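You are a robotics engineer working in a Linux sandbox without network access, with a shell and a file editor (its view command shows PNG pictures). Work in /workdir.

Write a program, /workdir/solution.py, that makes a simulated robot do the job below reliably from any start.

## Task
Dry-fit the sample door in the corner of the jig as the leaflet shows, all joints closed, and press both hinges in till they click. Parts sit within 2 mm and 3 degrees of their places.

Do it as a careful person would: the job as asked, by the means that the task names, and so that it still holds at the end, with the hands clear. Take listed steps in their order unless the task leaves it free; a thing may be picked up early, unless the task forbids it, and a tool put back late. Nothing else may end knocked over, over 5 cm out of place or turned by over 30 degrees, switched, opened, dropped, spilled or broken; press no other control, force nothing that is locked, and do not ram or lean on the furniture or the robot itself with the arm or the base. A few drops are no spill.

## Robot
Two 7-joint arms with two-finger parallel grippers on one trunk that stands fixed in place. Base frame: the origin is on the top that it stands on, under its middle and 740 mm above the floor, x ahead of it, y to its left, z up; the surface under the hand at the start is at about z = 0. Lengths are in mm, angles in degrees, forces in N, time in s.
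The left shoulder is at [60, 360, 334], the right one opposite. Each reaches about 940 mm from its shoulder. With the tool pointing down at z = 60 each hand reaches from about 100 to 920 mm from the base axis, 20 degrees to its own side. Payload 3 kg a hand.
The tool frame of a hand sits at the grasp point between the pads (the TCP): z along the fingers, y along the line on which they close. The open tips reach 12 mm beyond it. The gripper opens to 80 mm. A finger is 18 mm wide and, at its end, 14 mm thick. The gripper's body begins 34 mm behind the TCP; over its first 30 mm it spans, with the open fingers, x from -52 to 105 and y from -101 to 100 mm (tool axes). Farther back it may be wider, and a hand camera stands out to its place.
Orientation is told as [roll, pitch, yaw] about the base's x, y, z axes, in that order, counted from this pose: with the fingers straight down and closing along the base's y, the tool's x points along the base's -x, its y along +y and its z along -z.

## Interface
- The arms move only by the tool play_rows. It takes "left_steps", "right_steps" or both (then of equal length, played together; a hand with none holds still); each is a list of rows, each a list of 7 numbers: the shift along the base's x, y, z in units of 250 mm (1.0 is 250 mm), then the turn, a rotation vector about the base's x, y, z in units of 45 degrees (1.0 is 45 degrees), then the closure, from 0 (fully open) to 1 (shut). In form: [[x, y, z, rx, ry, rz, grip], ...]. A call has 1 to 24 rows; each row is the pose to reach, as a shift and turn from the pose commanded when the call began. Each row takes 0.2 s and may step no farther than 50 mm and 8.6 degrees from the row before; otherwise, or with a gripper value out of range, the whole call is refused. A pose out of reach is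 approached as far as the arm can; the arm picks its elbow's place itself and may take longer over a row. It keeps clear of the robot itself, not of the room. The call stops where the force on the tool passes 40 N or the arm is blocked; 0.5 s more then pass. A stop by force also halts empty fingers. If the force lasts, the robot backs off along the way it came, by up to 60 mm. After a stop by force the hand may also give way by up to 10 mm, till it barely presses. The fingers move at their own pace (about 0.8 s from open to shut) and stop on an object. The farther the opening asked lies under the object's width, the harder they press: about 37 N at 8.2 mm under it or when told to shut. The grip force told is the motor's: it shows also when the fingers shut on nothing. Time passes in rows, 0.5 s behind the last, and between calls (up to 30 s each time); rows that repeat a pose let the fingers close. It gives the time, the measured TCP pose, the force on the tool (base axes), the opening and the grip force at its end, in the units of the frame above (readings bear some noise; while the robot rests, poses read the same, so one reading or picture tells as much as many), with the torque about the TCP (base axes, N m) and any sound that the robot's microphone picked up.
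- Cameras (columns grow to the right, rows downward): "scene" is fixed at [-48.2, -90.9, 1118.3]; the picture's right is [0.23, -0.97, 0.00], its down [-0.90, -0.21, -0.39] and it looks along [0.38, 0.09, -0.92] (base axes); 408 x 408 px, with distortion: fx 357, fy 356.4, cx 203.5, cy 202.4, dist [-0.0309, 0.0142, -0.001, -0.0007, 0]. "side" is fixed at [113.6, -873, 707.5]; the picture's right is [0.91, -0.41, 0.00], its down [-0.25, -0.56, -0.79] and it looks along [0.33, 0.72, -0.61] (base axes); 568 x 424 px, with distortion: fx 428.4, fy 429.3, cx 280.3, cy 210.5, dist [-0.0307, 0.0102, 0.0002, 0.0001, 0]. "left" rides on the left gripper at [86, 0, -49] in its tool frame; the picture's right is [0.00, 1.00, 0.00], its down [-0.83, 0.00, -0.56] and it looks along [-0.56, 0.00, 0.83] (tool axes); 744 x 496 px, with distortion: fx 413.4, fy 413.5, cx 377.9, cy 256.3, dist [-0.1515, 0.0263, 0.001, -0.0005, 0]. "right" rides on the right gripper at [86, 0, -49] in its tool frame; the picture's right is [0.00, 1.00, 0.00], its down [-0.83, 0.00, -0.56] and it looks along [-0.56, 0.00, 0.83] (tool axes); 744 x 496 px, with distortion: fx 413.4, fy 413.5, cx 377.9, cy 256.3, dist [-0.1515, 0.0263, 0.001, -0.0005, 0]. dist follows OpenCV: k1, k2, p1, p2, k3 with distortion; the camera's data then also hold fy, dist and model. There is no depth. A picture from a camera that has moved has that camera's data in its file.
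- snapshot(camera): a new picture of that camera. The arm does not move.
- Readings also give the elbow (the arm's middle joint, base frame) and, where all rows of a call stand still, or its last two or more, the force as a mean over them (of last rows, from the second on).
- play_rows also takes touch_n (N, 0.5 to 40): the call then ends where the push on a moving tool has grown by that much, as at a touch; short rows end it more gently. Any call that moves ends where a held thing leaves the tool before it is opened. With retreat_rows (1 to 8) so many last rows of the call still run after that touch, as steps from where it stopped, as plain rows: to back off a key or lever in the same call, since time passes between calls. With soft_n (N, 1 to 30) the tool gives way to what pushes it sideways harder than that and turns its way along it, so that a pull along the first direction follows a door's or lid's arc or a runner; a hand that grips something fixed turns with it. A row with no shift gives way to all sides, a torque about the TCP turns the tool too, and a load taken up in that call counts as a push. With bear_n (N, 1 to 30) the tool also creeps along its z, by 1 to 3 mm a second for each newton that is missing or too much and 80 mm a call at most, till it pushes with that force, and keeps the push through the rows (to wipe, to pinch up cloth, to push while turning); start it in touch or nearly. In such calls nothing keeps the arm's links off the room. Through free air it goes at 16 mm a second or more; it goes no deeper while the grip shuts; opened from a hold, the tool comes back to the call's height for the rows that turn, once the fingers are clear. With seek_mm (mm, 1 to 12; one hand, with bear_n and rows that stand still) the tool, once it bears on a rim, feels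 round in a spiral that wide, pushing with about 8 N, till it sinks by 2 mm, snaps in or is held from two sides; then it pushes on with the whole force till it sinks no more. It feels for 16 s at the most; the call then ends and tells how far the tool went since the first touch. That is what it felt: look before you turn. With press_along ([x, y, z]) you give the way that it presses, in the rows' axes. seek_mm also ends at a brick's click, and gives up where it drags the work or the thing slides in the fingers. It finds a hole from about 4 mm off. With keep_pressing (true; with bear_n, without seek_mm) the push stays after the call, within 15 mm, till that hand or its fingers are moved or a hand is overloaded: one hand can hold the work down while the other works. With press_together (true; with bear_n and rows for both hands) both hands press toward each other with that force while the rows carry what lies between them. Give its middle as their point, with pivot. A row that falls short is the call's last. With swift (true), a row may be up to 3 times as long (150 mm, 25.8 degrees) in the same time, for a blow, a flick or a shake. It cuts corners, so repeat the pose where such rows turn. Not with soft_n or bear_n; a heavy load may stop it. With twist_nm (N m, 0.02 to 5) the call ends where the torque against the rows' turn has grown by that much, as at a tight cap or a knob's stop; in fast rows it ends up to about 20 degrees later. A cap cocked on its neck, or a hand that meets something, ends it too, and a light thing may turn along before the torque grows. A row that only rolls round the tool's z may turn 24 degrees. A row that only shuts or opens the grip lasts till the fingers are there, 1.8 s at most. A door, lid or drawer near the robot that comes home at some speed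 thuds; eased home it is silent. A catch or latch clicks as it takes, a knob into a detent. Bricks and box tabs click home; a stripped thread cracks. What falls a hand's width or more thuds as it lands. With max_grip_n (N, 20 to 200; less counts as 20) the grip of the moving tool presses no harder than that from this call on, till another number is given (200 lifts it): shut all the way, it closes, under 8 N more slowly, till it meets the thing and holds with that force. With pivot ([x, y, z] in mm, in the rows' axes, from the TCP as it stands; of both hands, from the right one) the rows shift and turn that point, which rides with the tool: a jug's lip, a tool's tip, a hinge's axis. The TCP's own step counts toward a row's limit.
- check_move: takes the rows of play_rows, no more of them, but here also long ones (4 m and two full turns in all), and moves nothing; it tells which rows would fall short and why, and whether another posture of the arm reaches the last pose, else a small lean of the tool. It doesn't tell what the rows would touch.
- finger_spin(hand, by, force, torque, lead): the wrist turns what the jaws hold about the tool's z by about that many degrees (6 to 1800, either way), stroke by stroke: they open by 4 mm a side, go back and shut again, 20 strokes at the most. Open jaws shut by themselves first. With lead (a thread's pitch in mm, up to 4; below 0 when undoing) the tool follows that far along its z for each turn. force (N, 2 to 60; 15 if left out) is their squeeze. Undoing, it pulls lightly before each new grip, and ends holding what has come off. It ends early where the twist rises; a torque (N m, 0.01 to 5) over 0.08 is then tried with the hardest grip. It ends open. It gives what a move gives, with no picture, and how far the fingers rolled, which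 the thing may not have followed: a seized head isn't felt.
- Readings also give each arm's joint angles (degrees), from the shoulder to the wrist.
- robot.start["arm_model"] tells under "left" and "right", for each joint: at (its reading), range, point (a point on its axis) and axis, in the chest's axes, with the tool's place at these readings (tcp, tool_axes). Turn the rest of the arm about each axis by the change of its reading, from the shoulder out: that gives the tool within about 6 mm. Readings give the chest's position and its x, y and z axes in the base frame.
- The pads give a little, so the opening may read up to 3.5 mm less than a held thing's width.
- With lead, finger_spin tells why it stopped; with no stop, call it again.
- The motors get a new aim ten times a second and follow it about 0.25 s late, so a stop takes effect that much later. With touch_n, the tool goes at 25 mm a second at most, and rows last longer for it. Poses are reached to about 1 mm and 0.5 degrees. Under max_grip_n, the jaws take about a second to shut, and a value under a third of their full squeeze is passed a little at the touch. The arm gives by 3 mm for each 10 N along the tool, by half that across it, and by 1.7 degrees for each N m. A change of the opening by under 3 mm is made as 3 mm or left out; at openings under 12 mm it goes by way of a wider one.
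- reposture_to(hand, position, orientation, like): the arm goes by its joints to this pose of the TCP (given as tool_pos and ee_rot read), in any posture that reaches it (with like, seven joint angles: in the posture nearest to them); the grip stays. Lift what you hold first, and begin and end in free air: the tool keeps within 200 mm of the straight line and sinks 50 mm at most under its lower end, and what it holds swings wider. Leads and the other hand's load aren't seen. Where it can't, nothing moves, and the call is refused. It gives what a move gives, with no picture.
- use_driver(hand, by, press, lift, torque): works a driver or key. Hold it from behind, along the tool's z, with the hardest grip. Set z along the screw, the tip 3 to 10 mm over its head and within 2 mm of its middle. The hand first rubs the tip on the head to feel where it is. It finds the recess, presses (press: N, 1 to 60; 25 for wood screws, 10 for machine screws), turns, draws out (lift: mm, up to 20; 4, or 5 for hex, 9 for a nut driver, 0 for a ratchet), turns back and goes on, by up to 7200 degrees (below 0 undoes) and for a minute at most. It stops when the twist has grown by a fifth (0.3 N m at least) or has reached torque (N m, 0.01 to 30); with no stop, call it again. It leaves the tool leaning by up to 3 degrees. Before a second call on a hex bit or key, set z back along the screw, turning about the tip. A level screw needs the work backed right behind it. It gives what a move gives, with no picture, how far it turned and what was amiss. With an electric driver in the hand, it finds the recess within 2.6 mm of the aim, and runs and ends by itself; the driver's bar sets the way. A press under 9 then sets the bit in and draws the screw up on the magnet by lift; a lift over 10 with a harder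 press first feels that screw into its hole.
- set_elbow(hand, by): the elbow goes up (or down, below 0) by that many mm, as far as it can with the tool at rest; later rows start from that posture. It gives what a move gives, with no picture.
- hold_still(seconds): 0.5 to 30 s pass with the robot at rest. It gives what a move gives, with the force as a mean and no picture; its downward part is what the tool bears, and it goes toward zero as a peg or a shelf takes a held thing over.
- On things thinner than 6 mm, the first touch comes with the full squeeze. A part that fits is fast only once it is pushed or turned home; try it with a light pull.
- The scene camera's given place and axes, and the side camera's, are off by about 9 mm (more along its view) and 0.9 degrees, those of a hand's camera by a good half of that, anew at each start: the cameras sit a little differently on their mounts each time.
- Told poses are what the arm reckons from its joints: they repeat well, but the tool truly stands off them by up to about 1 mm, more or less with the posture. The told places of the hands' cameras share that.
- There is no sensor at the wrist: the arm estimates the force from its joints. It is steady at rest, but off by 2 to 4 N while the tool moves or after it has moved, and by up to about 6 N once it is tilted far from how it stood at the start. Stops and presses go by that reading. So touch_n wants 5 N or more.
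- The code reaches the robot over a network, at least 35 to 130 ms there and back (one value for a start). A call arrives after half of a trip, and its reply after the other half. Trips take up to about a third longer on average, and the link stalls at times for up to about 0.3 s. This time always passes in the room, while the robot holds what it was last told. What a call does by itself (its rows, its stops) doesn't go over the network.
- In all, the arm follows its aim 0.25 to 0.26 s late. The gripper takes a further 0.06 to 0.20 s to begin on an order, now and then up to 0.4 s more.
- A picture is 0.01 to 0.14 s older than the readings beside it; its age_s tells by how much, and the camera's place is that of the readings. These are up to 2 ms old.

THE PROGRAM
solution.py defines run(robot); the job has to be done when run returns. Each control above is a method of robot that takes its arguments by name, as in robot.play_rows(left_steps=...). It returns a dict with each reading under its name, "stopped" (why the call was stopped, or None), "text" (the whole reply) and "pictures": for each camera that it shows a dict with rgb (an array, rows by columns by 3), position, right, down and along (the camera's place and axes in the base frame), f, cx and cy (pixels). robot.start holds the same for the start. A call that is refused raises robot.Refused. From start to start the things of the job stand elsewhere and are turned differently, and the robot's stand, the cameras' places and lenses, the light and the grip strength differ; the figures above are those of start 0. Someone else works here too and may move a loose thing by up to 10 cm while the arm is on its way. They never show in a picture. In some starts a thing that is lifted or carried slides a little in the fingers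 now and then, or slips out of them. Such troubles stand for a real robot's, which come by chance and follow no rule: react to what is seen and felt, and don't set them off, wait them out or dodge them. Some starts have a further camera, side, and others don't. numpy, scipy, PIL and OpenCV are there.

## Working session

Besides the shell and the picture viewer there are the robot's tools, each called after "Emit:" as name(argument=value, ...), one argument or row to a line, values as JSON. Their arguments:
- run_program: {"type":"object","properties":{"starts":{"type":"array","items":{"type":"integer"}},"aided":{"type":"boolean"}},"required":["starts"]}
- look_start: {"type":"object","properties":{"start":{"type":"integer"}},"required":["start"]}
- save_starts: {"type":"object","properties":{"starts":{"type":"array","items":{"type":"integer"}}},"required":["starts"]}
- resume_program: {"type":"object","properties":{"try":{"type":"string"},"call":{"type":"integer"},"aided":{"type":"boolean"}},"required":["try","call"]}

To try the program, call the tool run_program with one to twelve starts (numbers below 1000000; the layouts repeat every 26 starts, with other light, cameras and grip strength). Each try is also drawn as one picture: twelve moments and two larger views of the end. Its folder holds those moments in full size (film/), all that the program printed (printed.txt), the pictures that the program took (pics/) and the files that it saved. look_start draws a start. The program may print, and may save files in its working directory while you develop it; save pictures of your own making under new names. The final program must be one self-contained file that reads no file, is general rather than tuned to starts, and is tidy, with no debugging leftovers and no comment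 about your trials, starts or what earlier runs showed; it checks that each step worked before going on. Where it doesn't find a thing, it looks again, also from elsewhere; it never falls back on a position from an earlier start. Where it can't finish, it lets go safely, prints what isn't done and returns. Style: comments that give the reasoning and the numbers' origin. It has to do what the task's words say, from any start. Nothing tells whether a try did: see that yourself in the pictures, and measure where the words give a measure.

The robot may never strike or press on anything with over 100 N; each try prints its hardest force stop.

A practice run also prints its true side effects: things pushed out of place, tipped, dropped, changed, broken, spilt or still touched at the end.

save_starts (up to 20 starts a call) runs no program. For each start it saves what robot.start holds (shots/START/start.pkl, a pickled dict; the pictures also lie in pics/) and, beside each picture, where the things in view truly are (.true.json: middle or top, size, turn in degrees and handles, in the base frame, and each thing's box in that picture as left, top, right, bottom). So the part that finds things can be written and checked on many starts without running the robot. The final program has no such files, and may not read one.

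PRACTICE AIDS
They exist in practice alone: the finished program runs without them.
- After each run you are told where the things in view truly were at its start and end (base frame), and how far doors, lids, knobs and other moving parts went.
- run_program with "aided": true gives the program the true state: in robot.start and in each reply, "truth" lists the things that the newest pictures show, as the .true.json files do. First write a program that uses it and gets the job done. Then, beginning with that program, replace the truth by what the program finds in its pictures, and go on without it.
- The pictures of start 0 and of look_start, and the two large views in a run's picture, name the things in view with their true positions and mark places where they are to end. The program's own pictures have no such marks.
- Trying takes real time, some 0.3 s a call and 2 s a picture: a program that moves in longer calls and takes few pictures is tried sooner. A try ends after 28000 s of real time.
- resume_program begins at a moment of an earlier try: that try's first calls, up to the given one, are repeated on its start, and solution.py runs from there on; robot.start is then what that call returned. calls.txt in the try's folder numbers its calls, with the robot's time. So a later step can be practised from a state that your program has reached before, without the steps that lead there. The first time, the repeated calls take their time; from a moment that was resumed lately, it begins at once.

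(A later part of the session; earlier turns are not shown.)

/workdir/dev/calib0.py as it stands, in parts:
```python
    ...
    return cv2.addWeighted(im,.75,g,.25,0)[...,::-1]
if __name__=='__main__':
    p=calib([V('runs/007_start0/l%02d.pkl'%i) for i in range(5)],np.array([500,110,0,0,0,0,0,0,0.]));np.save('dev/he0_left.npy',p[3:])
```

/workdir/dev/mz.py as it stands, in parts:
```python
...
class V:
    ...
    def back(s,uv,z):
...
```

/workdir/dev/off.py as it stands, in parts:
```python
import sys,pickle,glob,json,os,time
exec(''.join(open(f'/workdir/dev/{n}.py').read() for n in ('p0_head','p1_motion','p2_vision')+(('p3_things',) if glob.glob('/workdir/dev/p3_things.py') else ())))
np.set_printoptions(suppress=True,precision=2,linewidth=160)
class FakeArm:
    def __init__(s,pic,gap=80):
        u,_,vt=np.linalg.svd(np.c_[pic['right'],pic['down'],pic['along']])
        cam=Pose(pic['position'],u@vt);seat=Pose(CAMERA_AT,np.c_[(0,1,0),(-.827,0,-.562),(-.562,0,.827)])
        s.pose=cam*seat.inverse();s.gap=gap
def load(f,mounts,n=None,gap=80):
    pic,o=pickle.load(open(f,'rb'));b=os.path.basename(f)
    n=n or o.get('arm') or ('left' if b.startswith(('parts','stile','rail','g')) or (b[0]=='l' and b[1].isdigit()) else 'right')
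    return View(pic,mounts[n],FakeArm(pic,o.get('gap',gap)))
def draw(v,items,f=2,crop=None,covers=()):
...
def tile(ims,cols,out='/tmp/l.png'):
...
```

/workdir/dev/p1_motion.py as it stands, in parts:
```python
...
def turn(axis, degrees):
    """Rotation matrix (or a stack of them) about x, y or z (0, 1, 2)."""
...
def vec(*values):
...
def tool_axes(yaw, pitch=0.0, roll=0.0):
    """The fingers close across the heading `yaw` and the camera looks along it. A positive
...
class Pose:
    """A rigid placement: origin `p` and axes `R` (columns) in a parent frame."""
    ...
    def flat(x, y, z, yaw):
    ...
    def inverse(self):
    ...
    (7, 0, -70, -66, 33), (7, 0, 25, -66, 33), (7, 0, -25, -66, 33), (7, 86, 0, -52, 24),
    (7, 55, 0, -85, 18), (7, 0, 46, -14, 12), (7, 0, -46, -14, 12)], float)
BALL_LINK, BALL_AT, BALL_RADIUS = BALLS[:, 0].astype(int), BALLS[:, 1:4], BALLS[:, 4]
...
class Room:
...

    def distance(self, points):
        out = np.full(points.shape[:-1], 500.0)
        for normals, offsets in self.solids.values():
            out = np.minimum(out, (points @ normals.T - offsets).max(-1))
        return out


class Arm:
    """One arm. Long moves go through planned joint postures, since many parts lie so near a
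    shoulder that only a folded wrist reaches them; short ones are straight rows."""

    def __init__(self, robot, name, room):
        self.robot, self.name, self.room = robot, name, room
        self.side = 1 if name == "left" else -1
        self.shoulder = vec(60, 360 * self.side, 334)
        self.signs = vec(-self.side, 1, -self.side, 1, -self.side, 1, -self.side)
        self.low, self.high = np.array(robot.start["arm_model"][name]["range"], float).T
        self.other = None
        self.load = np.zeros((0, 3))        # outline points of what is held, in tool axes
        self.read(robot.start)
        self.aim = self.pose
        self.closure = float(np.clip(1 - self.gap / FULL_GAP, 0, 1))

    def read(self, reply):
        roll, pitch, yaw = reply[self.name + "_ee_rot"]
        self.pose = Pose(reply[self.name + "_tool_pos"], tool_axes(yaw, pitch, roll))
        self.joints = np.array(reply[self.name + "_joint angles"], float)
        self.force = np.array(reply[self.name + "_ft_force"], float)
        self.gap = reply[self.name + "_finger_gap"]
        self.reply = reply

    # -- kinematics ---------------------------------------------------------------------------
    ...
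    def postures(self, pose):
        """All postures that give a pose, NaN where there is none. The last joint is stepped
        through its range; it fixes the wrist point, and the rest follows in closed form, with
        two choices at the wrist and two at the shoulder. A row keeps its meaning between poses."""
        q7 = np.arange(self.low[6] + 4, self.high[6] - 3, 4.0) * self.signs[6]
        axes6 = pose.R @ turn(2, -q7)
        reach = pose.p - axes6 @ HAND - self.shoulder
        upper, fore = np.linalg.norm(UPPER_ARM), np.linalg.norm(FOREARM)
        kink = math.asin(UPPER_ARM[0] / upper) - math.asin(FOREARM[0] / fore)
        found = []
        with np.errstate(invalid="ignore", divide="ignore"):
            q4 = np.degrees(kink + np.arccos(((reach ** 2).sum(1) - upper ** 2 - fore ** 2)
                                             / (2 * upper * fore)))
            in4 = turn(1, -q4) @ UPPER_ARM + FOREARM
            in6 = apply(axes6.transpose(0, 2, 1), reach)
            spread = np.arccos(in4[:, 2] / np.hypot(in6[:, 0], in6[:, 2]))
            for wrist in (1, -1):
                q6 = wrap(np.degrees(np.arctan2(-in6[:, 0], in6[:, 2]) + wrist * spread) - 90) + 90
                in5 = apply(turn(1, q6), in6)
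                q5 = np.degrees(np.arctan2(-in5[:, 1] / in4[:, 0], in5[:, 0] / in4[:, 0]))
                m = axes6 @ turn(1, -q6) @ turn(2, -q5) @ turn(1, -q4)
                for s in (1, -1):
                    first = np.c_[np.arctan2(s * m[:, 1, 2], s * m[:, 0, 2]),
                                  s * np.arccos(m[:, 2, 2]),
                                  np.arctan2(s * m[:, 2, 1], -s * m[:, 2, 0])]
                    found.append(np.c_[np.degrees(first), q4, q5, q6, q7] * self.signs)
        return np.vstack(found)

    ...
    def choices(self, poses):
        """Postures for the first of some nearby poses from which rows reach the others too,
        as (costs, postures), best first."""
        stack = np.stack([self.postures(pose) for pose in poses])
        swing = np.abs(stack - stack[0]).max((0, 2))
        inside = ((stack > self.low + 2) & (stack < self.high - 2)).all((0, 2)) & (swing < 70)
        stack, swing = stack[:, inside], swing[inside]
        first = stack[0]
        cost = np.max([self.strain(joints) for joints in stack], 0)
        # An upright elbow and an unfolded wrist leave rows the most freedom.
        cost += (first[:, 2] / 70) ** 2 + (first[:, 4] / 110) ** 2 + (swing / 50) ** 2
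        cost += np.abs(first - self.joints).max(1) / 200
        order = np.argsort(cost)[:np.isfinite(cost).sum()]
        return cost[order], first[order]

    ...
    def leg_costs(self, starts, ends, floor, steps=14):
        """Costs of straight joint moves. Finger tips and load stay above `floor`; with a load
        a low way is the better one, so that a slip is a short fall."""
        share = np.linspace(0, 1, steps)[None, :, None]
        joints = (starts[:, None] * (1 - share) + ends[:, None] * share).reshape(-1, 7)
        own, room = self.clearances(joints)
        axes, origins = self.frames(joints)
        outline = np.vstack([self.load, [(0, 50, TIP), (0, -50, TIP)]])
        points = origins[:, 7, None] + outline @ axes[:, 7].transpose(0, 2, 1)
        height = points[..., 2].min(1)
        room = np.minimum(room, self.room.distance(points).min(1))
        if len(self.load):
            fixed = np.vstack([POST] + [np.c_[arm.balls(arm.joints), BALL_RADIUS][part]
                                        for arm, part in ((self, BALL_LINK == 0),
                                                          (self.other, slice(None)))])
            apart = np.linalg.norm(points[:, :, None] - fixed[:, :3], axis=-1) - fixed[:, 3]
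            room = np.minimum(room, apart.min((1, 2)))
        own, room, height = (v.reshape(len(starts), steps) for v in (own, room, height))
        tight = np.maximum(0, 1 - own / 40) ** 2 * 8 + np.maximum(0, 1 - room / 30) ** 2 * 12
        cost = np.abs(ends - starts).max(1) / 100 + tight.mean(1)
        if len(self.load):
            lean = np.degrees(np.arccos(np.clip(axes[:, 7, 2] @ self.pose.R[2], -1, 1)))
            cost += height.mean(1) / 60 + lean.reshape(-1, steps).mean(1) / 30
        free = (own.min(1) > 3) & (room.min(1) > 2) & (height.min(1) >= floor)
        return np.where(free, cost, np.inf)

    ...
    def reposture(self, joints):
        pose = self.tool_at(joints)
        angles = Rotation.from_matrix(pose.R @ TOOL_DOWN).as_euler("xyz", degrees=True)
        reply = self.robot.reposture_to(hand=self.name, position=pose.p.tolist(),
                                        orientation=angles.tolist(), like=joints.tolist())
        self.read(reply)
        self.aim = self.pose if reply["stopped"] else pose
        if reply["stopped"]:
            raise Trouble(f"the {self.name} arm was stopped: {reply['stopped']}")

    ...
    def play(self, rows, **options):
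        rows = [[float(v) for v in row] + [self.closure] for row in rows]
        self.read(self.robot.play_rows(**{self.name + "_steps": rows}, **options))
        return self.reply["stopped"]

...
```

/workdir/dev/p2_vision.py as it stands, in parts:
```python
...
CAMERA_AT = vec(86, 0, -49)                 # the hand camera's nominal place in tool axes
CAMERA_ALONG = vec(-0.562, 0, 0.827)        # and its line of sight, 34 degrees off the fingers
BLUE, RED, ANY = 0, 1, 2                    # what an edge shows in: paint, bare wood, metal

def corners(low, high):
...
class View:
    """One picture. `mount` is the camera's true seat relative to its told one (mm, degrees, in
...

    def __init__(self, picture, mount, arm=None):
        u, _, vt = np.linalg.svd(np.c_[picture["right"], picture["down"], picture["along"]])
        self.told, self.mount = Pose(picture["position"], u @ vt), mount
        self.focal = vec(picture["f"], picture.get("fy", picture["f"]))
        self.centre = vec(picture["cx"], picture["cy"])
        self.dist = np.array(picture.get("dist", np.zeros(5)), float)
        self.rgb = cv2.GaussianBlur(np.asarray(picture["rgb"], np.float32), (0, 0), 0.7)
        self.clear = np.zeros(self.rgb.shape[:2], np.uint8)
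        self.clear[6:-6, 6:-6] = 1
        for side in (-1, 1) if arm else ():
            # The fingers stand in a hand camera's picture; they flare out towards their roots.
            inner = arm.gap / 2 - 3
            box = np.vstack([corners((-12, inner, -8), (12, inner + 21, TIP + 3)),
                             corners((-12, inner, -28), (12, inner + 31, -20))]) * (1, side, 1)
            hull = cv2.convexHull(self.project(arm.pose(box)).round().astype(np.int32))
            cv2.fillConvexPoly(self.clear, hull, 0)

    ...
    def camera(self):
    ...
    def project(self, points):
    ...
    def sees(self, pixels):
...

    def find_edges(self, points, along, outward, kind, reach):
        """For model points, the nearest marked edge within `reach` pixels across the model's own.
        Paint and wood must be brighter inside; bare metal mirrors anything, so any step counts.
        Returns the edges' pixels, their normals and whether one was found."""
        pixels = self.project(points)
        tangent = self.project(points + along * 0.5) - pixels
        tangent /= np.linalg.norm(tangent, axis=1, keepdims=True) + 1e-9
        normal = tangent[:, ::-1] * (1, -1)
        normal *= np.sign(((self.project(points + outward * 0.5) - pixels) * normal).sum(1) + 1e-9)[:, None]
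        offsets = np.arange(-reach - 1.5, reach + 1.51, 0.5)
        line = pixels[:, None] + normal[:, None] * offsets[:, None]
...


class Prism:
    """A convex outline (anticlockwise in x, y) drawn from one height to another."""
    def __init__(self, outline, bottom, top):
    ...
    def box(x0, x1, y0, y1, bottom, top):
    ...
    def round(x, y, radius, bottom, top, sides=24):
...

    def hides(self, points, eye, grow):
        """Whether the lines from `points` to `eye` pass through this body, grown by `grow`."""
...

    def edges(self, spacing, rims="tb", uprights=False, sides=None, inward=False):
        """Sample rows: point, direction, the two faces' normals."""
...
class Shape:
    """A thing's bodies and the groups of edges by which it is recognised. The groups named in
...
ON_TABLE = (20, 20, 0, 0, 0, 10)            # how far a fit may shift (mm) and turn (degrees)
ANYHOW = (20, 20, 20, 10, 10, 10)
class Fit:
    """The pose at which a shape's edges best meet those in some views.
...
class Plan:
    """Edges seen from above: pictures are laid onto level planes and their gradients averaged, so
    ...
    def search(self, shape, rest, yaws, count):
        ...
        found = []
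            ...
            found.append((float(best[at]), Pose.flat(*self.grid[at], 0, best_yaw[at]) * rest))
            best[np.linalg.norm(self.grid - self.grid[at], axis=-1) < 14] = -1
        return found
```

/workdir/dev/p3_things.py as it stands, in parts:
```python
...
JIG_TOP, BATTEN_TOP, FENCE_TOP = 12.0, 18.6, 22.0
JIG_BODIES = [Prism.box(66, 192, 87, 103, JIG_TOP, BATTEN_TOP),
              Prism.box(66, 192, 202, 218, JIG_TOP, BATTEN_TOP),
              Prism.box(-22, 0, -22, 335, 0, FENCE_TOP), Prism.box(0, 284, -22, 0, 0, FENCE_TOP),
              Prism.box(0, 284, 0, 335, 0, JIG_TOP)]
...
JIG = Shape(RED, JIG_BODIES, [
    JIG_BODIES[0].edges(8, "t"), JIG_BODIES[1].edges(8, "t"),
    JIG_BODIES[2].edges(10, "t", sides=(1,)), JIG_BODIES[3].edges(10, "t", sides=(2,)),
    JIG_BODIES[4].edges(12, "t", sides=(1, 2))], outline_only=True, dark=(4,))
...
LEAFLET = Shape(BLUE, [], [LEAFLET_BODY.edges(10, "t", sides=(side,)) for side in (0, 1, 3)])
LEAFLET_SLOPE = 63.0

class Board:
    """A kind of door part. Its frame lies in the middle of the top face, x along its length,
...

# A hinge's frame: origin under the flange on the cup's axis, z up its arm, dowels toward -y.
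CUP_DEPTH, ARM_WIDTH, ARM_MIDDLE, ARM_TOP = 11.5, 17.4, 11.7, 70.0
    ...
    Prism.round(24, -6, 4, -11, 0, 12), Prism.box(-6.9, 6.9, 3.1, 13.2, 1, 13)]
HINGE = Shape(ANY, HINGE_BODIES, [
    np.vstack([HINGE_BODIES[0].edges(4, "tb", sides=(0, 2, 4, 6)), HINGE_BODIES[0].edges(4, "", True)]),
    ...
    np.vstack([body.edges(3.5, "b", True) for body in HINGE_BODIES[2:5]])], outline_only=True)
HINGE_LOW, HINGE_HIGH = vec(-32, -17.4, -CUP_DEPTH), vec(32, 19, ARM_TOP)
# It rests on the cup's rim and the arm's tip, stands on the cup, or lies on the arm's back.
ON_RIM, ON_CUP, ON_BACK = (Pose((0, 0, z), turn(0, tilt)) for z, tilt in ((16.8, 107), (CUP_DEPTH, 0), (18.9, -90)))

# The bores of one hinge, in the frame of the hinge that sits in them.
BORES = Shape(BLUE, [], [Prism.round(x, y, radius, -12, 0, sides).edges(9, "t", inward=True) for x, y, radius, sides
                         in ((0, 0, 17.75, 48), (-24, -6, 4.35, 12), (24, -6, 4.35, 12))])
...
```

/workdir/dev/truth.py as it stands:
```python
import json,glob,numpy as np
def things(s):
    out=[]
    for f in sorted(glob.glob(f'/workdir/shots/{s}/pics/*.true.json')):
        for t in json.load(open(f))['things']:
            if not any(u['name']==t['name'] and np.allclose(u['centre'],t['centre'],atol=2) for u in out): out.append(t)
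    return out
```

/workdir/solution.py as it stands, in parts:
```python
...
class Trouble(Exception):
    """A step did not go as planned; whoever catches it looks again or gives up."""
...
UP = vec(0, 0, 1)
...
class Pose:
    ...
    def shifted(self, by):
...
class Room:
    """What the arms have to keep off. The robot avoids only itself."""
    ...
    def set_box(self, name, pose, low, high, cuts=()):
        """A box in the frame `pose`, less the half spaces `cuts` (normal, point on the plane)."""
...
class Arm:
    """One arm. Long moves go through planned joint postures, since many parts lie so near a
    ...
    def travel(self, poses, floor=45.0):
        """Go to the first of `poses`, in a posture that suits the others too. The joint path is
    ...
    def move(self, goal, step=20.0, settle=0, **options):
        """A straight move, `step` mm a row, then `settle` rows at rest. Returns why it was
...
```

```bash
cd /workdir; python3 - <<'E'
p='dev/p1_motion.py';s=open(p).read()
def rep(a,b):
    global s
    assert s.count(a)==1,(a,s.count(a));s=s.replace(a,b)
rep('''    (7, 55, 0, -85, 18), (7, 0, 46, -14, 12), (7, 0, -46, -14, 12)], float)''','''    (7, 55, 0, -85, 18), (7, -32, 0, -60, 24), (7, -48, -48, -135, 30), (7, 0, 95, -115, 12),
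    (7, 0, 46, -14, 12), (7, 0, -46, -14, 12)], float)''')
rep('''    shoulder that only a folded wrist reaches them; short ones are straight rows."""
''','''    shoulder that only a folded wrist reaches them; short ones are straight rows. Poses count in
    `frame`, which is the base's until the arm has seen the jig and the jig's from then on."""
''')
rep('''        self.read(robot.start)
''','''        self.frame = Pose.flat(0, 0, 0, 0)
        self.mount = np.zeros(6)            # the hand camera's error of seat, see View
        self.read(robot.start)
''')
rep('''        self.pose = Pose(reply[self.name + "_tool_pos"], tool_axes(yaw, pitch, roll))
''','''        self.pose = self.frame.inverse() * Pose(reply[self.name + "_tool_pos"], tool_axes(yaw, pitch, roll))
''')
rep('''        self.force = np.array(reply[self.name + "_ft_force"], float)
        self.gap = reply[self.name + "_finger_gap"]
        self.reply = reply
''','''        self.force = np.array(reply[self.name + "_ft_force"], float) @ self.frame.R
        self.gap = reply[self.name + "_finger_gap"]
        self.reply = reply

    def shift_frame(self, to):
        self.frame, self.aim = self.frame * to, to.inverse() * self.aim
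        self.read(self.reply)
''')
rep('''        q7 = np.arange(self.low[6] + 4''','''        pose = self.frame * pose
        q7 = np.arange(self.low[6] + 4''')
rep('''        stack, swing = stack[:, inside], swing[inside]
''','''        if not inside.any():
            return [], []
        stack, swing = stack[:, inside], swing[inside]
''')
rep('''axes[:, 7, 2] @ self.pose.R[2]''','''axes[:, 7, 2] @ self.aim.R[2]''')
rep('''        self.aim = self.pose if reply["stopped"] else pose
''','''        self.aim = self.pose if reply["stopped"] else self.frame.inverse() * pose
''')
rep('''        rows = [[float(v) for v in row] + [self.closure] for row in rows]
''','''        rows = [(np.reshape(row, (2, 3)) @ self.frame.R.T).ravel().tolist() + [self.closure] for row in rows]
''')
open(p,'w').write(s)
p='dev/p2_vision.py';s=open(p).read()
rep('''CAMERA_ALONG = vec(-0.562, 0, 0.827)        # and its line of sight, 34 degrees off the fingers
''','''CAMERA_AXES = turn(1, -34.2) @ turn(2, 90)  # and its right, down and line of sight
''')
rep('''    def __init__(self, picture, mount, arm=None):
        u, _, vt = np.linalg.svd(np.c_[picture["right"], picture["down"], picture["along"]])
        self.told, self.mount = Pose(picture["position"], u @ vt), mount
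''','''    def __init__(self, picture, arm=None):
        u, _, vt = np.linalg.svd(np.c_[picture["right"], picture["down"], picture["along"]])
        self.told, self.mount, self.arm = Pose(picture["position"], u @ vt), np.zeros(6), arm
        if arm:
            self.told, self.mount = arm.frame.inverse() * self.told, arm.mount
''')
rep('''    def find_edges(self''','''    def warmth(self, points):
        """Log of red over blue at some points: near 0 on the grey paint, 0.5 and more on wood."""
        colours = self.colours(self.project(points)) + 4
        return np.log(colours[..., 0] / colours[..., 2])

    def find_edges(self''')
rep('''    def hides(self''','''    def distance(self, points):
        return (points @ self.normals.T - self.offsets).max(-1)

    def hides(self''')
open(p,'w').write(s)
p='dev/off.py';s=open(p).read()
rep("def __init__(s,pic,gap=80):","def __init__(s,pic,mount,gap=80):\n        s.frame=Pose.flat(0,0,0,0);s.mount=mount")
rep("return View(pic,mounts[n],FakeArm(pic,o.get('gap',gap)))","return View(pic,FakeArm(pic,mounts[n],gap))")
open(p,'w').write(s)
E
python3 -c "
exec(open('dev/off.py').read());print(CAMERA_AXES)"; cat runs/006_start14/calls.txt | head -20; python3 - <<'E'
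exec(open('/workdir/dev/truth.py').read())
import cv2
from itertools import combinations
def rect(t):
    L,W=t['size'][:2];y=np.radians(t['yaw']);R=np.array([[np.cos(y),-np.sin(y)],[np.sin(y),np.cos(y)]]);return R,np.array(t['centre'][:2]),L,W
def dist(p,t):
    R,c,L,W=rect(t);q=np.abs((p-c)@R)-[L/2,W/2];return np.linalg.norm(np.maximum(q,0),axis=-1)
for s in range(26):
    T=[t for t in things(s) if t['name'] in('bored stile','plain stile','door rail','beaded slat')];out=[]
    for t in T:
        R,c,L,W=rect(t);P=np.array([(x,y*W/2) for x in(-9,9) for y in(-1,1)])@R.T+c
        out.append(round(min(dist(P,u).min() for u in T if u is not t)))
    print(s,sorted(out)[:4],end='; ')
E
```

```text
[[ 0.   -0.83 -0.56]
 [ 1.    0.    0.  ]
 [ 0.   -0.56  0.83]]
1 1.2 s play_rows
2 2.1 s reposture_to
3 3.1 s reposture_to
4 7.0 s reposture_to
5 7.1 s check_move
6 7.2 s check_move
7 7.3 s check_move
8 7.4 s snapshot
9 11.4 s reposture_to
10 15.5 s reposture_to
11 15.6 s check_move
12 15.7 s check_move
13 15.8 s check_move
14 16.0 s snapshot
15 20.1 s reposture_to
16 25.5 s reposture_to
17 25.6 s check_move
18 25.7 s check_move
19 25.8 s check_move
20 25.9 s snapshot
0 [22, 22, 30, 30]; 1 [26, 29, 29, 30]; 2 [27, 30, 30, 30]; 3 [29, 29, 30, 30]; 4 [27, 29, 29, 30]; 5 [30, 30, 30, 30]; 6 [30, 30, 30, 30]; 7 [30, 30, 30, 30]; 8 [24, 25, 28, 30]; 9 [21, 21, 30, 30]; 10 [20, 21, 29, 29]; 11 [27, 29, 29, 29]; 12 [23, 30, 30, 30]; 13 [25, 28, 29, 29]; 14 [20, 21, 29, 29]; 15 [29, 29, 30, 30]; 16 [24, 30, 30, 30]; 17 [30, 30, 30, 30]; 18 [29, 29, 30, 30]; 19 [17, 30, 30, 30]; 20 [30, 30, 30, 30]; 21 [21, 22, 30, 30]; 22 [17, 18, 30, 30]; 23 [30, 30, 30, 30]; 24 [21, 22, 26, 29]; 25 [30, 30, 30, 30]; 
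```

```bash
cd /workdir; python3 - <<'E'
p='dev/p3_things.py';s=open(p).read()
i=s.index('class Board:');j=s.index("# A hinge's frame")
s=s[:i]+'''class Kind:
    """A kind of part: its shape, its bounding box and the ways it may rest on a level face."""

    def __init__(self, name, shape, low, high, rests, laid_out_on=0.0):
        self.name, self.shape, self.rests, self.laid_out_on = name, shape, rests, laid_out_on
        self.low, self.high = vec(*low), vec(*high)
        self.length, self.width, self.thick = self.high - self.low
        self.middle, self.corners = (self.low + self.high) / 2, corners(low, high)
        self.body = Prism.box(low[0], high[0], low[1], high[1], low[2], high[2])


def board(name, length, width, thick, laid_out_on=0.0):
    """A board's frame lies in the middle of its top face, x along it, its groove toward -y."""
    body = Prism.box(-length / 2, length / 2, -width / 2, width / 2, -thick, 0)
    shape = Shape(BLUE, [body], [body.edges(4, "t", sides=(side,)) for side in range(4)])
    return Kind(name, shape, (-length / 2, -width / 2, -thick), (length / 2, width / 2, 0),
                [Pose.flat(0, 0, thick, 0)], laid_out_on)


BORED_STILE, PLAIN_STILE = board("bored stile", 305, 57, 19), board("plain stile", 305, 57, 19)
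RAIL = board("rail", 143, 57, 19)           # without its tenons, which add 9 mm at each end
SLAT = board("slat", 209, 39.5, 6, laid_out_on=12)
DOOR_TOP, PANEL_TOP = JIG_TOP + RAIL.thick, BATTEN_TOP + SLAT.thick

'''+s[j:]
s=s.replace("HINGE = Shape(ANY","HINGE_SHAPE = Shape(ANY")
i=s.index('HINGE_LOW, HINGE_HIGH');j=s.index("# The bores of one")
s=s[:i]+'''# It rests on the cup's rim and the arm's tip, stands on the cup, or lies on the arm's back.
HINGE = Kind("hinge", HINGE_SHAPE, (-32, -17.4, -CUP_DEPTH), (32, 19, ARM_TOP),
             [Pose((0, 0, z), turn(0, tilt)) for z, tilt in ((16.8, 107), (CUP_DEPTH, 0), (18.9, -90))])

'''+s[j:]
open(p,'w').write(s)
p='dev/p2_vision.py';s=open(p).read()
s=s.replace("axis=-1) < 14] = -1","axis=-1) < 25] = -1")
open(p,'w').write(s)
E
cat > dev/p4_shop.py <<'E'

# ---------------------------------------------------------------------------------------------
# Looking around: the jig, the cameras' calibration and the whereabouts of the parts
# ---------------------------------------------------------------------------------------------

JIG_MIDDLE = vec(135, 160, JIG_TOP)
JIG_CORNERS = corners((-22, -22, JIG_TOP), (284, 335, JIG_TOP))
AREA = vec(-280, -420), vec(440, 740)       # the clear table round the jig, in the jig's frame
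SURVEY = [(260, -170), (30, -170), (-90, 500), (170, 500)]
NEEDED = {BORED_STILE: 1, PLAIN_STILE: 1, RAIL: 2, SLAT: 4, HINGE: 2}


class Thing:
    """A part, and its pose in the jig's frame when last seen or set down."""

    def __init__(self, kind, pose):
        self.kind, self.pose = kind, pose
        self.groove_known = kind in (SLAT, HINGE)

    def distance(self, points):
        return self.kind.body.distance(self.pose.inverse()(points))


def patch(middle, half_x, half_y):
    return middle + corners((-half_x, -half_y, 0), (half_x, half_y, 0))


class Shop:
    """The two arms, what they have seen, and the looking that keeps this up to date."""

    def __init__(self, robot):
        self.robot, self.room = robot, Room()
        self.arms = [Arm(robot, name, self.room) for name in ("left", "right")]
        self.arms[0].other, self.arms[1].other = self.arms[::-1]
        self.busy = None                    # the arm at work; the other one is parked
        self.loose, self.fitted = [], []

    def park(self, arm, floor=70.0):
        """High up at the arm's own side, above anything that stands on the table."""
        arm.travel([arm.frame.inverse() * Pose((330, 600 * arm.side, 400), tool_axes(40 * arm.side))], floor)

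    def use(self, arm):
        if self.busy not in (None, arm):
            self.park(self.busy)
        self.busy = arm

    def choose(self, options, arms=None):
        """Of options (penalty, groups of poses, anything), the one that an arm does most easily,
        as (arm, option). The poses of a group are reached from one another by rows."""
        best, least = None, np.inf
        for option in sorted(options, key=lambda option: option[0]):
            for arm in arms or self.arms:
                cost = option[0] + (1.0 if self.busy not in (None, arm) else 0.0)
                for poses in option[1]:
                    cost += arm.cost(poses) if cost < least else np.inf
                if cost < least:
                    best, least = (arm, option), cost
        if best is None:
            raise Trouble("no arm reaches there")
        return best

    # -- taking pictures ----------------------------------------------------------------------

    def snap(self, arm):
        return View(self.robot.snapshot(camera=arm.name)["pictures"][arm.name], arm)

    def look(self, points, eyes, arms=None, floor=70.0):
        """A picture of `points` from one of the places `eyes`; the earlier ones are preferred."""
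        options = []
        for (rank, eye), yaw, pitch in itertools.product(enumerate(eyes), range(0, 360, 30), (0, 16, 32)):
            axes = tool_axes(yaw, pitch)
            x, y, z = ((points - eye) @ axes @ CAMERA_AXES).T
            # 1 is the picture's border, or the row where the fingers begin.
            off = max(np.abs(x / z).max() / 0.9, np.abs(y / z + 0.14).max() / 0.47)
            if z.min() > 0 and off < 1.5:
                penalty = 0.8 * min(rank, 1) + off ** 2 + 15 * max(0, off - 1)
                options.append((penalty, [[Pose(eye - axes @ CAMERA_AT, axes)]]))
        arm, (_, (poses,)) = self.choose(options, arms)
        self.use(arm)
        arm.travel(poses, floor)
        return self.snap(arm)

    def look_down(self, points, height, arms=None, floor=70.0):
        middle = points.mean(0)
        eyes = [vec(*middle[:2], 0) + vec(x, y, 1) * height
                for x, y in ((0, 0), (0.3, 0), (-0.3, 0), (0, 0.3), (0, -0.3))]
        return self.look(points, eyes, arms, floor)

    def covers(self, but=None):
        """Bodies that may hide edges: the jig's and those of the fitted parts."""
        return ([(Pose.flat(0, 0, 0, 0), body) for body in JIG_BODIES[2:4]]
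                + [(thing.pose, thing.kind.body) for thing in self.fitted if thing is not but])

    def anchor(self, view, thing=None):
        """Re-seat a picture on the jig that it shows: this takes the arm's own error of up to a
        millimetre out of what is measured in it."""
        covers = self.covers()[2:] + ([(thing.pose, thing.kind.body)] if thing else [])
        fit = Fit(JIG, Pose.flat(0, 0, 0, 0), [view], (2, 2, 0, 0, 0, 0.5), covers, (4, 3, 2, 2))
        if fit.share > 0.6:
            view.told = fit.pose.inverse() * view.told

    # -- getting ready ------------------------------------------------------------------------

    def jig_in(self, views, low, high, yaw):
        (score, pose), = Plan(views, low, high, 4.0).search(JIG, Pose.flat(0, 0, 0, 0), yaw + np.arange(-30, 31, 3), 1)
        return pose if score > 0.25 else None

    def find_jig(self):
        """The jig's rough pose in the base frame: from the fixed camera, or else by the hands."""
        views = [View(self.robot.snapshot(camera="scene")["pictures"]["scene"])]
        for y in (200, -200, 550, -550, None):
            jig = self.jig_in(views, (-50, -1000), (900, 1000), 180)
            if jig:
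                return jig
            if y:
                views.append(self.look_down(patch(vec(380, y, 0), 150, 250), 480, floor=340))
        raise Trouble("the jig is nowhere to be seen")

    def mark_room(self, frame, foot, half_width):
        """Tell the arms about the leaflet, and to keep above whatever is beyond the clear area."""
        face = (turn(0, LEAFLET_SLOPE) @ UP, (0, -3, 0))
        self.room.set_box("leaflet", frame * foot, (-half_width, -3, 0), (half_width, 200, 270), [face])
        self.room.set_box("behind", frame, (-900, -900, 0), (AREA[0][0], 1500, 330))
        self.room.set_box("beside", frame, (-900, AREA[1][1], 0), (200, 1500, 270))

    def calibrate(self, arm):
        """A hand camera sits up to 15 mm and a degree off its told place. Seen with the wrist
        turned different ways, the jig gives both that error and its own pose."""
        views = [self.look_down(JIG_CORNERS, 340, [arm], floor=120)]
        jig = self.jig_in(views, (-130, -130), (400, 450), 0)
        if jig is None:
            raise Trouble(f"the {arm.name} camera does not see the jig")
        wide = (24, 14, 8, 4, 2, 2)
        fit = Fit(JIG, jig, views, reaches=wide, mount=arm.mount)
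        for yaw in (-120, -60, 0, 60, 120):
            options = []
            for less, height in itertools.product((1, 0.8, 0.6), (190, 240)):
                axes = tool_axes(180 + yaw * less)
                eye = fit.pose(JIG_MIDDLE) - axes @ CAMERA_AXES[:, 2] * height / CAMERA_AXES[2, 2]
                options.append((10 * (1 - less) + height / 200, [[Pose(eye - axes @ CAMERA_AT, axes)]]))
            try:
                arm.travel(self.choose(options, [arm])[1][1][0], 110)
            except Trouble:
                continue
            views.append(self.snap(arm))
            fit = Fit(JIG, fit.pose, views, reaches=wide, mount=arm.mount)
        if len(views) < 5 or fit.share < 0.8:
            raise Trouble(f"the {arm.name} camera could not be calibrated")
        arm.shift_frame(fit.pose)

    def find_leaflet(self):
        points = corners((-50, -110, 0), (-170, 420, 240))[[0, 2, 5, 7]]
        view = self.look(points, [vec(x, 155, 380) for x in (130, 60, 200)])
        rest = Pose((0, 0, 0), turn(0, LEAFLET_SLOPE))
        (_, pose), = Plan([view], (-320, -220), (20, 530), 4.0).search(LEAFLET, rest, range(78, 103, 2), 1)
        fit = Fit(LEAFLET, pose, [view], covers=self.covers())
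        if fit.share > 0.5 and fit.slack < 1.5:
            self.mark_room(view.arm.frame, fit.pose * rest.inverse(), 213)

    def get_ready(self):
        for arm in self.arms:
            arm.move(arm.aim.shifted(UP * max(1, 400 - arm.aim.p[2])), 40)
        for arm in self.arms:
            self.park(arm, 340)
        jig = self.find_jig()
        # Until the leaflet has been seen, a broad strip behind the back fence is kept clear.
        self.mark_room(jig, Pose.flat(-10, 160, 0, 90), 300)
        for arm in self.arms:
            arm.shift_frame(jig)
        for arm in list(self.arms):
            for attempt in range(3):
                try:
                    self.calibrate(arm)
                    break
                except Trouble:
                    arm.mount[:] = 0
            else:
                self.arms.remove(arm)       # the jig is out of this arm's reach
        if not self.arms:
            raise Trouble("neither hand camera could be calibrated")
        self.mark_room(self.arms[0].frame, Pose.flat(-40, 157, 0, 90), 270)
        self.find_leaflet()

    # -- finding parts ------------------------------------------------------------------------

    def bore_side(self, pose, views):
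        """+1 or -1 if a stile has bores on that side of its middle line, 0 if it is plain."""
        spots = {side: pose([(x + dx, 18 * side, 0) for x in (-90, 90) for dx in (-5, 0, 5)]) for side in (1, -1)}
        plain = pose([(x, 0, 0) for x in range(-140, 141, 10)])
        view = max(views, key=lambda view: view.sees(view.project(plain)).sum() - abs(view.camera.p[2]) / 1e3)
        for side, points in spots.items():
            points = points[view.sees(view.project(points))]
            if len(points) and np.median(view.warmth(points)) > np.median(view.warmth(plain)) + 0.25:
                return side
        return 0

    def sightings(self, kind, plan, floors, known):
        """Likely poses of a kind of part that lies on one of the heights `floors`, best first,
        leaving out the places of the things `known`."""
        yaws = range(0, 360, 6) if kind is HINGE else range(0, 180, 3)
        found = []
        for rest, floor in itertools.product(kind.rests, floors):
            for score, pose in plan.search(kind.shape, rest.shifted(UP * floor), yaws, 8):
                if score > 0.2:
                    fit = Fit(kind.shape, pose, plan.views, covers=self.covers(), reaches=(6, 4, 2))
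                    found.append((score * (fit.share + fit.worst), fit.pose))
        things = []
        for worth, pose in sorted(found, key=lambda item: -item[0]):
            middle = pose(kind.middle)
            if kind in (BORED_STILE, PLAIN_STILE) and (kind is BORED_STILE) != bool(self.bore_side(pose, plan.views)):
                continue
            if worth > 0.2 and all(other.distance(middle) > 3 for other in known + things):
                things.append(Thing(kind, pose))
        return things

    def survey(self, height=380):
        """Look over the whole table, and list the loose parts afresh."""
        views = []
        for x, y in SURVEY:
            try:
                views.append(self.look_down(patch(vec(x, y, 0), 120, 220), height))
            except Trouble:
                continue
        self.loose = []
        plan = Plan(views, *AREA, 2.5)
        for kind, count in NEEDED.items():
            count -= sum(thing.kind is kind for thing in self.fitted)
            if count:
                self.loose += self.sightings(kind, plan, [kind.laid_out_on], self.loose + self.fitted)[:count]
        self.mark_hinges()

    def mark_hinges(self, but=None):
        """Hinges are the only parts tall enough to be in the way of a gripper's body."""
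        for k in range(NEEDED[HINGE]):
            self.room.solids.pop(("hinge", k), None)
        for k, thing in enumerate(t for t in self.loose + self.fitted if t.kind is HINGE and t is not but):
            self.room.set_box(("hinge", k), self.arms[0].frame * thing.pose, HINGE.low, HINGE.high)

    def measure(self, thing, views, free=ON_TABLE):
        """Fit a thing near its known pose; True, and the pose is kept, if it is really there."""
        fit = Fit(thing.kind.shape, thing.pose, views, free, self.covers(thing))
        share, worst = (0.55, 0.4) if thing.kind is HINGE else (0.75, 0.45)
        if fit.share > share and fit.worst > worst and fit.slack < 1.6:
            thing.pose = fit.pose
            return True
        return False

    def look_at(self, thing, arms=None):
        points = thing.pose(thing.kind.corners)
        on_jig = JIG_BODIES[4].distance(vec(*points.mean(0)[:2], 5)) < 0
        height = 190 if thing.kind is HINGE else 260
        view = self.look_down(points + (JIG_MIDDLE - points.mean(0)) * (0.3, 0.3, 0) * on_jig, height, arms)
        if on_jig:
            self.anchor(view, thing)
        return view

    def observe(self, thing):
        """Bring a thing's pose up to date, searching for it if it is not where it was."""
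        if not self.measure(thing, [self.look_at(thing)]):
            self.search(thing)
        if not thing.groove_known:
            self.find_groove(thing)

    def search(self, thing):
        """Look for a thing that was moved or dropped: round its last place, then further out."""
        last, kind = thing.pose.p * (1, 1, 0), thing.kind
        others = [other for other in self.loose + self.fitted if other is not thing]
        for x, y in [last[:2], JIG_MIDDLE[:2], *SURVEY]:
            try:
                view = self.look_down(patch(vec(x, y, 0), 150, 220), 400)
            except Trouble:
                continue
            plan = Plan([view], np.maximum(AREA[0], (x - 300, y - 340)), np.minimum(AREA[1], (x + 300, y + 340)), 2.5)
            for found in self.sightings(kind, plan, (0, JIG_TOP, BATTEN_TOP, DOOR_TOP), others)[:3]:
                try:
                    close = self.look_at(found)
                except Trouble:
                    continue
                if self.measure(found, [close]) or self.measure(found, [view, close], ANYHOW):
                    thing.pose, thing.groove_known = found.pose, found.groove_known
                    return
        raise Trouble(f"a {kind.name} is nowhere to be seen")

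    def find_groove(self, thing):
        """Turn a board's frame so that -y is its grooved side. Seen at a slant, that side has a
        band of bare wood between two painted ones; the other side is painted all over."""
        votes = []
        for side in sorted((-1, 1), key=lambda side: -side * thing.pose.R[0, 1]):
            face = side * thing.kind.width / 2
            bands = [thing.pose([(x, face, z) for x in range(-50, 51, 5)]) for z in (-3, -10.5, -16)]
            eyes = [thing.pose((x, face + side * 105, 125)) for x in (0, 50, -50, 100, -100)]
            try:
                view = self.look(np.vstack(bands), eyes)
            except Trouble:
                continue
            seen = Thing(thing.kind, thing.pose)
            pose = seen.pose if self.measure(seen, [view]) else thing.pose
            upper, middle, lower = (np.median(view.warmth((pose * thing.pose.inverse())(band))) for band in bands)
            votes.append(side * (middle - (upper + lower) / 2 - 0.14))
            if abs(sum(votes)) > 0.09:
                break
        if not votes:
            raise Trouble(f"the sides of a {thing.kind.name} cannot be looked at")
        thing.pose = thing.pose * Pose.flat(0, 0, 0, 180 if sum(votes) > 0 else 0)
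        thing.groove_known = True
E
cat > dev/dbg.py <<'E'

import pickle, time
np.set_printoptions(suppress=True,precision=1,linewidth=170)
CNT=[0]
def T(a): return 't%.0f'%a.reply['time']
def P(p): return '%s y%.1f t%.1f'%(p.p.round(1),p.yaw,math.degrees(math.acos(min(1,p.R[2,2]))))
def show(a,tag=''):
    o=a.reply;n=a.name
    print(' ',tag,n[0],T(a),'aim',a.aim.p.round(1),'d',(a.pose.p-a.aim.p).round(1),'F',a.force.round(1),'gap',a.gap,'J',a.joints.round().astype(int).tolist(),o['stopped'] or '',o.get('sound','') or '')
def wrapm(cls,name,after):
    old=getattr(cls,name)
    def new(self,*a,**k):
        r=old(self,*a,**k);after(self,r,*a,**k);return r
    setattr(cls,name,new)
def _snap(self,arm):
    pic=self.robot.snapshot(camera=arm.name)['pictures'][arm.name];v=View(pic,arm);CNT[0]+=1;v.n=CNT[0]
    pickle.dump(dict(pic=pic,name=arm.name,frame=(arm.frame.p,arm.frame.R),mount=arm.mount.copy(),pose=(arm.pose.p,arm.pose.R),gap=arm.gap,
      things=[(t.kind.name,t.pose.p,t.pose.R,t in self.fitted) for t in self.loose+self.fitted]),open('v%03d.pkl'%v.n,'wb'))
    return v
Shop.snap=_snap
def _fit(self,r,shape,pose,views,*a,**k):
    import sys
    who=sys._getframe(2).f_code.co_name
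    if who in('sightings',): return
    print('  fit',who,[getattr(v,'n',0) for v in views],P(self.pose),'moved',(self.pose.p-pose.p).round(1),'s%.2f w%.2f k%.2f'%(self.share,self.worst,self.slack),views[0].mount.round(2).tolist() if k.get('mount') is not None else '')
wrapm(Fit,'__init__',_fit)
_T=Trouble.__init__
def _tr(self,*a):
    _T(self,*a);print('  TROUBLE',*a)
Trouble.__init__=_tr
def _mv(self,r,goal,*a,**k):
    if r or k or np.abs(self.force).max()>7: show(self,'move')
    if r and 'touch' not in r: print('   TEXT',self.reply['text'][:400])
wrapm(Arm,'move',_mv)
wrapm(Arm,'set_gap',lambda self,r,gap,**k:show(self,'gap%g'%gap) if gap==0 and self.gap>1 or self.reply.get('sound') else None)
wrapm(Shop,'survey',lambda self,r,*a:[print(' found',t.kind.name,P(t.pose)) for t in self.loose])
wrapm(Shop,'find_groove',lambda self,r,t:print(' groove',t.kind.name,P(t.pose)))
E
cat > dev/build.sh <<'E'
#!/bin/bash
# usage: build.sh [extra files...]
cd /workdir/dev; cat p[0-9]_*.py "$@" > ../solution.py; python3 -m py_compile ../solution.py && wc -l ../solution.py
E
chmod +x dev/build.sh
cat > /tmp/main.py <<'E'

def run(robot):
    t0=time.time()
    shop=Shop(robot);shop.get_ready();print(T(shop.busy),time.time()-t0);shop.survey();print(T(shop.busy),time.time()-t0)
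    for t in shop.loose:
        if t.kind is not SLAT: shop.observe(t)
    print(T(shop.busy),time.time()-t0)
E
sed -i 's/^            votes.append(side/            print("   bands",side,round(upper,2),round(middle,2),round(lower,2))\n&/' dev/p4_shop.py
dev/build.sh dbg.py /tmp/main.py
```

```text
1107 ../solution.py
```

Emit:
run_program(
  starts=[0],
)

```text
start 0: the program ran to its end; ended at 169 s after 112 calls; force stops 0; side effects: none; picture: runs/008_start0/film.png
truly, at the start (base frame, mm): bored stile middle [335.0, 184.0, 10.0], turned -1.0 degrees; door rail middle [240.0, 395.0, 10.0], turned -6.0 degrees; door rail middle [460.0, 382.0, 10.0], turned 0.0 degrees; plain stile middle [380.0, 303.0, 10.0], turned 0.0 degrees; beaded slat middle [265.0, -380.0, 15.0], turned -92.0 degrees; beaded slat middle [335.0, -385.0, 15.0], turned -93.0 degrees; beaded slat middle [405.0, -386.0, 15.0], turned -92.0 degrees; beaded slat middle [475.0, -391.0, 15.0], turned -93.0 degrees; cup hinge middle [623.0, -334.0, 9.0], turned -67.0 degrees; cup hinge middle [601.0, -446.0, 9.0], turned 142.0 degrees; leaflet middle [642.0, -49.0, 133.0], turned -90.0 degrees; slat rest middle [370.0, -384.0, 6.0], turned -93.0 degrees; toe kick clip middle [495.0, -621.0, 14.0], turned -96.0 degrees; leg mount middle [387.0, -622.0, 28.0], turned 0.0 degrees; toe kick clip middle [496.0, -702.0, 14.0], turned -82.0 degrees; leg mount middle [387.0, -702.0, 28.0], turned 0.0 degrees
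truly, at the end (base frame, mm): bored stile middle [335.0, 184.0, 10.0], turned -1.0 degrees; door rail middle [240.0, 395.0, 10.0], turned -6.0 degrees; door rail middle [460.0, 382.0, 10.0], turned 0.0 degrees; plain stile middle [380.0, 303.0, 10.0], turned 0.0 degrees; beaded slat middle [265.0, -380.0, 15.0], turned -92.0 degrees; beaded slat middle [335.0, -385.0, 15.0], turned -93.0 degrees; beaded slat middle [405.0, -386.0, 15.0], turned -92.0 degrees; beaded slat middle [475.0, -391.0, 15.0], turned -93.0 degrees; cup hinge middle [623.0, -334.0, 9.0], turned -67.0 degrees; cup hinge middle [601.0, -446.0, 9.0], turned 142.0 degrees; slat rest middle [370.0, -384.0, 6.0], turned -93.0 degrees; leaflet middle [642.0, -49.0, 133.0], turned -90.0 degrees; toe kick clip middle [495.0, -621.0, 14.0], turned -96.0 degrees; leg mount middle [387.0, -622.0, 28.0], turned 0.0 degrees; leg mount middle [273.0, -622.0, 28.0], turned 0.0 degrees; leg mount middle [273.0, -702.0, 28.0], turned 0.0 degrees
truly, parts that move: palm sander switch turns from 0 (shut) to 50 (open) degrees: -0 at the start, -0 to -0 on the way, -0 at the end; moisture meter power button slides from 0 (shut) to 3 (open) mm: -0 at the start, -0 to -0 on the way, -0 at the end; laser measure read button slides from 0 (shut) to 3 (open) mm: -0 at the start, -0 to -0 on the way, -0 at the end; sander pad turns from 0 (shut) to 360 (open) degrees: -0 at the start, -0 to -0 on the way, -0 at the end
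1.00 w1.00 k0.24 [-3.45, 5.93, 12.4, -0.32, -0.34, 0.11]
  fit calibrate [7, 8, 9] [ 5.3 -5.4  0. ] y-0.0 t0.0 moved [-1.   0.6  0. ] s1.00 w0.99 k0.19 [-3.16, 5.73, 12.48, -0.34, -0.49, 0.42]
  fit calibrate [7, 8, 9, 10] [ 5.1 -5.3  0. ] y-0.1 t0.0 moved [-0.2  0.1  0. ] s0.99 w0.99 k0.18 [-3.1, 5.57, 12.55, -0.36, -0.51, 0.46]
  fit calibrate [7, 8, 9, 10, 11] [ 4.6 -4.9  0. ] y-0.2 t0.0 moved [-0.4  0.4  0. ] s1.00 w0.99 k0.16 [-2.55, 5.49, 12.63, -0.37, -0.66, 0.6]
  fit calibrate [7, 8, 9, 10, 11, 12] [ 4.6 -4.8  0. ] y-0.3 t0.0 moved [-0.   0.1  0. ] s1.00 w0.99 k0.14 [-2.62, 5.55, 12.65, -0.36, -0.66, 0.61]
  fit find_leaflet [13] [-46.  157.6   0. ] y89.5 t63.0 moved [-2.  -2.4  0. ] s0.56 w0.20 k1.24 
t94 60.83146786689758
 found bored stile [167.7 -73.9  19. ] y-0.9 t0.0
 found plain stile [ 122.5 -192.3   19. ] y0.5 t0.0
 found rail [ 262.5 -284.3   19. ] y174.0 t0.0
 found rail [  42.6 -272.    19. ] y0.2 t0.0
 found slat [164.6 494.9  18. ] y86.8 t0.0
 found slat [234.4 489.6  18. ] y88.1 t0.0
 found slat [ 24.8 500.6  18. ] y86.8 t0.0
 found slat [ 94.7 495.4  18. ] y88.0 t0.0
 found hinge [-83.6 577.3  16.8] y-37.8 t107.0
 found hinge [-149.2  431.3   16.8] y111.4 t107.0
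t108 74.09242653846741
  fit measure [18] [167.3 -75.   19. ] y-1.2 t0.0 moved [-0.3 -1.1  0. ] s1.00 w1.00 k0.26 
  fit measure [19] [166.9 -75.3  19. ] y-1.2 t0.0 moved [-0.4 -0.3  0. ] s0.90 w0.00 k0.42 
   bands 1 0.2 0.72 0.29
 groove bored stile [167.3 -75.   19. ] y178.8 t0.0
  fit measure [20] [ 122.8 -193.2   19. ] y0.2 t0.0 moved [ 0.3 -1.   0. ] s1.00 w1.00 k0.35 
  fit measure [21] [ 123.  -192.3   19. ] y0.1 t0.0 moved [0.1 0.9 0. ] s0.98 w0.70 k0.44 
   bands -1 0.08 0.09 0.13
 groove plain stile [ 122.8 -193.2   19. ] y-179.8 t0.0
  fit measure [22] [ 262.7 -285.3   19. ] y173.9 t0.0 moved [ 0.2 -0.9  0. ] s1.00 w1.00 k0.30 
  fit measure [23] [ 262.1 -284.4   19. ] y175.9 t0.0 moved [-0.5  0.8  0. ] s0.43 w0.00 k0.50 
   bands -1 0.17 0.43 0.14
 groove rail [ 262.7 -285.3   19. ] y173.9 t0.0
  fit measure [24] [  43.3 -272.2   19. ] y0.1 t0.0 moved [ 0.7 -0.2  0. ] s1.00 w1.00 k0.23 
  fit measure [25] [  38.1 -269.9   19. ] y0.1 t0.0 moved [-5.3  2.3  0. ] s1.00 w1.00 k0.64 
   bands -1 0.16 0.16 0.13
 groove rail [  43.3 -272.2   19. ] y-179.9 t0.0
  fit measure [26] [-79.8 578.   16.8] y-38.1 t107.0 moved [3.8 0.8 0. ] s0.62 w0.56 k0.28 
  fit measure [27] [-147.3  433.2   16.8] y113.0 t107.0 moved [1.9 1.9 0. ] s0.58 w0.46 k0.21 
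t169 116.58124303817749
```

```bash
cd /workdir; head -14 runs/008_start0/printed.txt | cut -c1-200; cat > dev/off2.py <<'E'
exec(open('/workdir/dev/off.py').read())
KINDS={k.name:k for k in (BORED_STILE,PLAIN_STILE,RAIL,SLAT,HINGE)}
class A: pass
def lv(run,n):
    d=pickle.load(open(glob.glob(f'/workdir/runs/{run:03d}_*')[0]+'/v%03d.pkl'%n,'rb'));a=A();a.frame=Pose(*d['frame']);a.mount=d['mount'];a.pose=Pose(*d['pose']);a.gap=d['gap'];a.name=d['name']
    v=View(d['pic'],a);v.things=[(KINDS[k],Pose(p,R),f) for k,p,R,f in d['things']];v.n=n;v.raw=d['pic']['rgb'];return v
def lab(im,t): return cv2.putText(im,str(t),(5,22),0,.7,(0,0,255),2)
def sheet(run,ns,cols=3,f=.7,over=True):
    vs=[lv(run,n) for n in ns];tile([lab(draw(v,[(k.shape,p) for k,p,_ in v.things] if over else [],f),v.n) for v in vs],cols)
if __name__=='__main__' and len(sys.argv)>2:
    ns=[int(x) for x in sys.argv[2].split(',')];sheet(int(sys.argv[1]),ns,1 if len(ns)==1 else 2 if len(ns)<=4 else 3,float(sys.argv[3]) if len(sys.argv)>3 else (1 if len(ns)<=4 else .7),len(sys.argv)<5)
E
python3 dev/off2.py 8 13,14,16,17,19,21,23,25,27
```

```text
  fit calibrate [1] [  4.2 -13.9   0. ] y-0.3 t0.0 moved [-1.8  0.1  0. ] s1.00 w1.00 k0.42 [-0.05, 0.29, 9.86, 0.31, 0.35, 0.04]
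  fit calibrate [1, 2] [ 4.4 -6.1  0. ] y-0.2 t0.0 moved [0.2 7.9 0. ] s0.99 w0.99 k0.23 [7.37, -0.02, 9.71, 0.29, 0.46, -0.1]
  fit calibrate [1, 2, 3] [ 6.  -6.8  0. ] y0.1 t0.0 moved [ 1.5 -0.8  0. ] s1.00 w0.99 k0.17 [6.13, 0.05, 10.11, 0.23, 0.68, -0.45]
  fit calibrate [1, 2, 3, 4] [ 6.  -6.8  0. ] y0.2 t0.0 moved [0. 0. 0.] s1.00 w0.99 k0.17 [6.27, 0.21, 10.03, 0.26, 0.67, -0.47]
  fit calibrate [1, 2, 3, 4, 5] [ 6.1 -7.   0. ] y0.2 t0.0 moved [ 0.2 -0.1  0. ] s1.00 w0.99 k0.14 [6.31, 0.24, 10.1, 0.27, 0.66, -0.52]
  fit calibrate [1, 2, 3, 4, 5, 6] [ 6.3 -7.1  0. ] y0.3 t0.0 moved [ 0.2 -0.1  0. ] s1.00 w0.99 k0.14 [6.1, 0.31, 10.17, 0.29, 0.71, -0.59]
  fit calibrate [7] [ 13.1 -10.1   0. ] y0.5 t0.0 moved [-0.9 -0.1  0. ] s1.00 w1.00 k0.72 [-0.09, -0.61, 11.74, -0.37, -0.21, -0.02]
  fit calibrate [7, 8] [ 6.3 -6.   0. ] y0.3 t0.0 moved [-6.8  4.1  0. ] s1.00 w1.00 k0.24 [-3.45, 5.93, 12.4, -0.32, -0.34, 0.11]
  fit calibrate [7, 8, 9] [ 5.3 -5.4  0. ] y-0.0 t0.0 moved [-1.   0.6  0. ] s1.00 w0.99 k0.19 [-3.16, 5.73, 12.48, -0.34, -0.49, 0.42]
  fit calibrate [7, 8, 9, 10] [ 5.1 -5.3  0. ] y-0.1 t0.0 moved [-0.2  0.1  0. ] s0.99 w0.99 k0.18 [-3.1, 5.57, 12.55, -0.36, -0.51, 0.46]
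  fit calibrate [7, 8, 9, 10, 11] [ 4.6 -4.9  0. ] y-0.2 t0.0 moved [-0.4  0.4  0. ] s1.00 w0.99 k0.16 [-2.55, 5.49, 12.63, -0.37, -0.66, 0.6]
  fit calibrate [7, 8, 9, 10, 11, 12] [ 4.6 -4.8  0. ] y-0.3 t0.0 moved [-0.   0.1  0. ] s1.00 w0.99 k0.14 [-2.62, 5.55, 12.65, -0.36, -0.66, 0.61]
  fit find_leaflet [13] [-46.  157.6   0. ] y89.5 t63.0 moved [-2.  -2.4  0. ] s0.56 w0.20 k1.24 
t94 60.83146786689758
```

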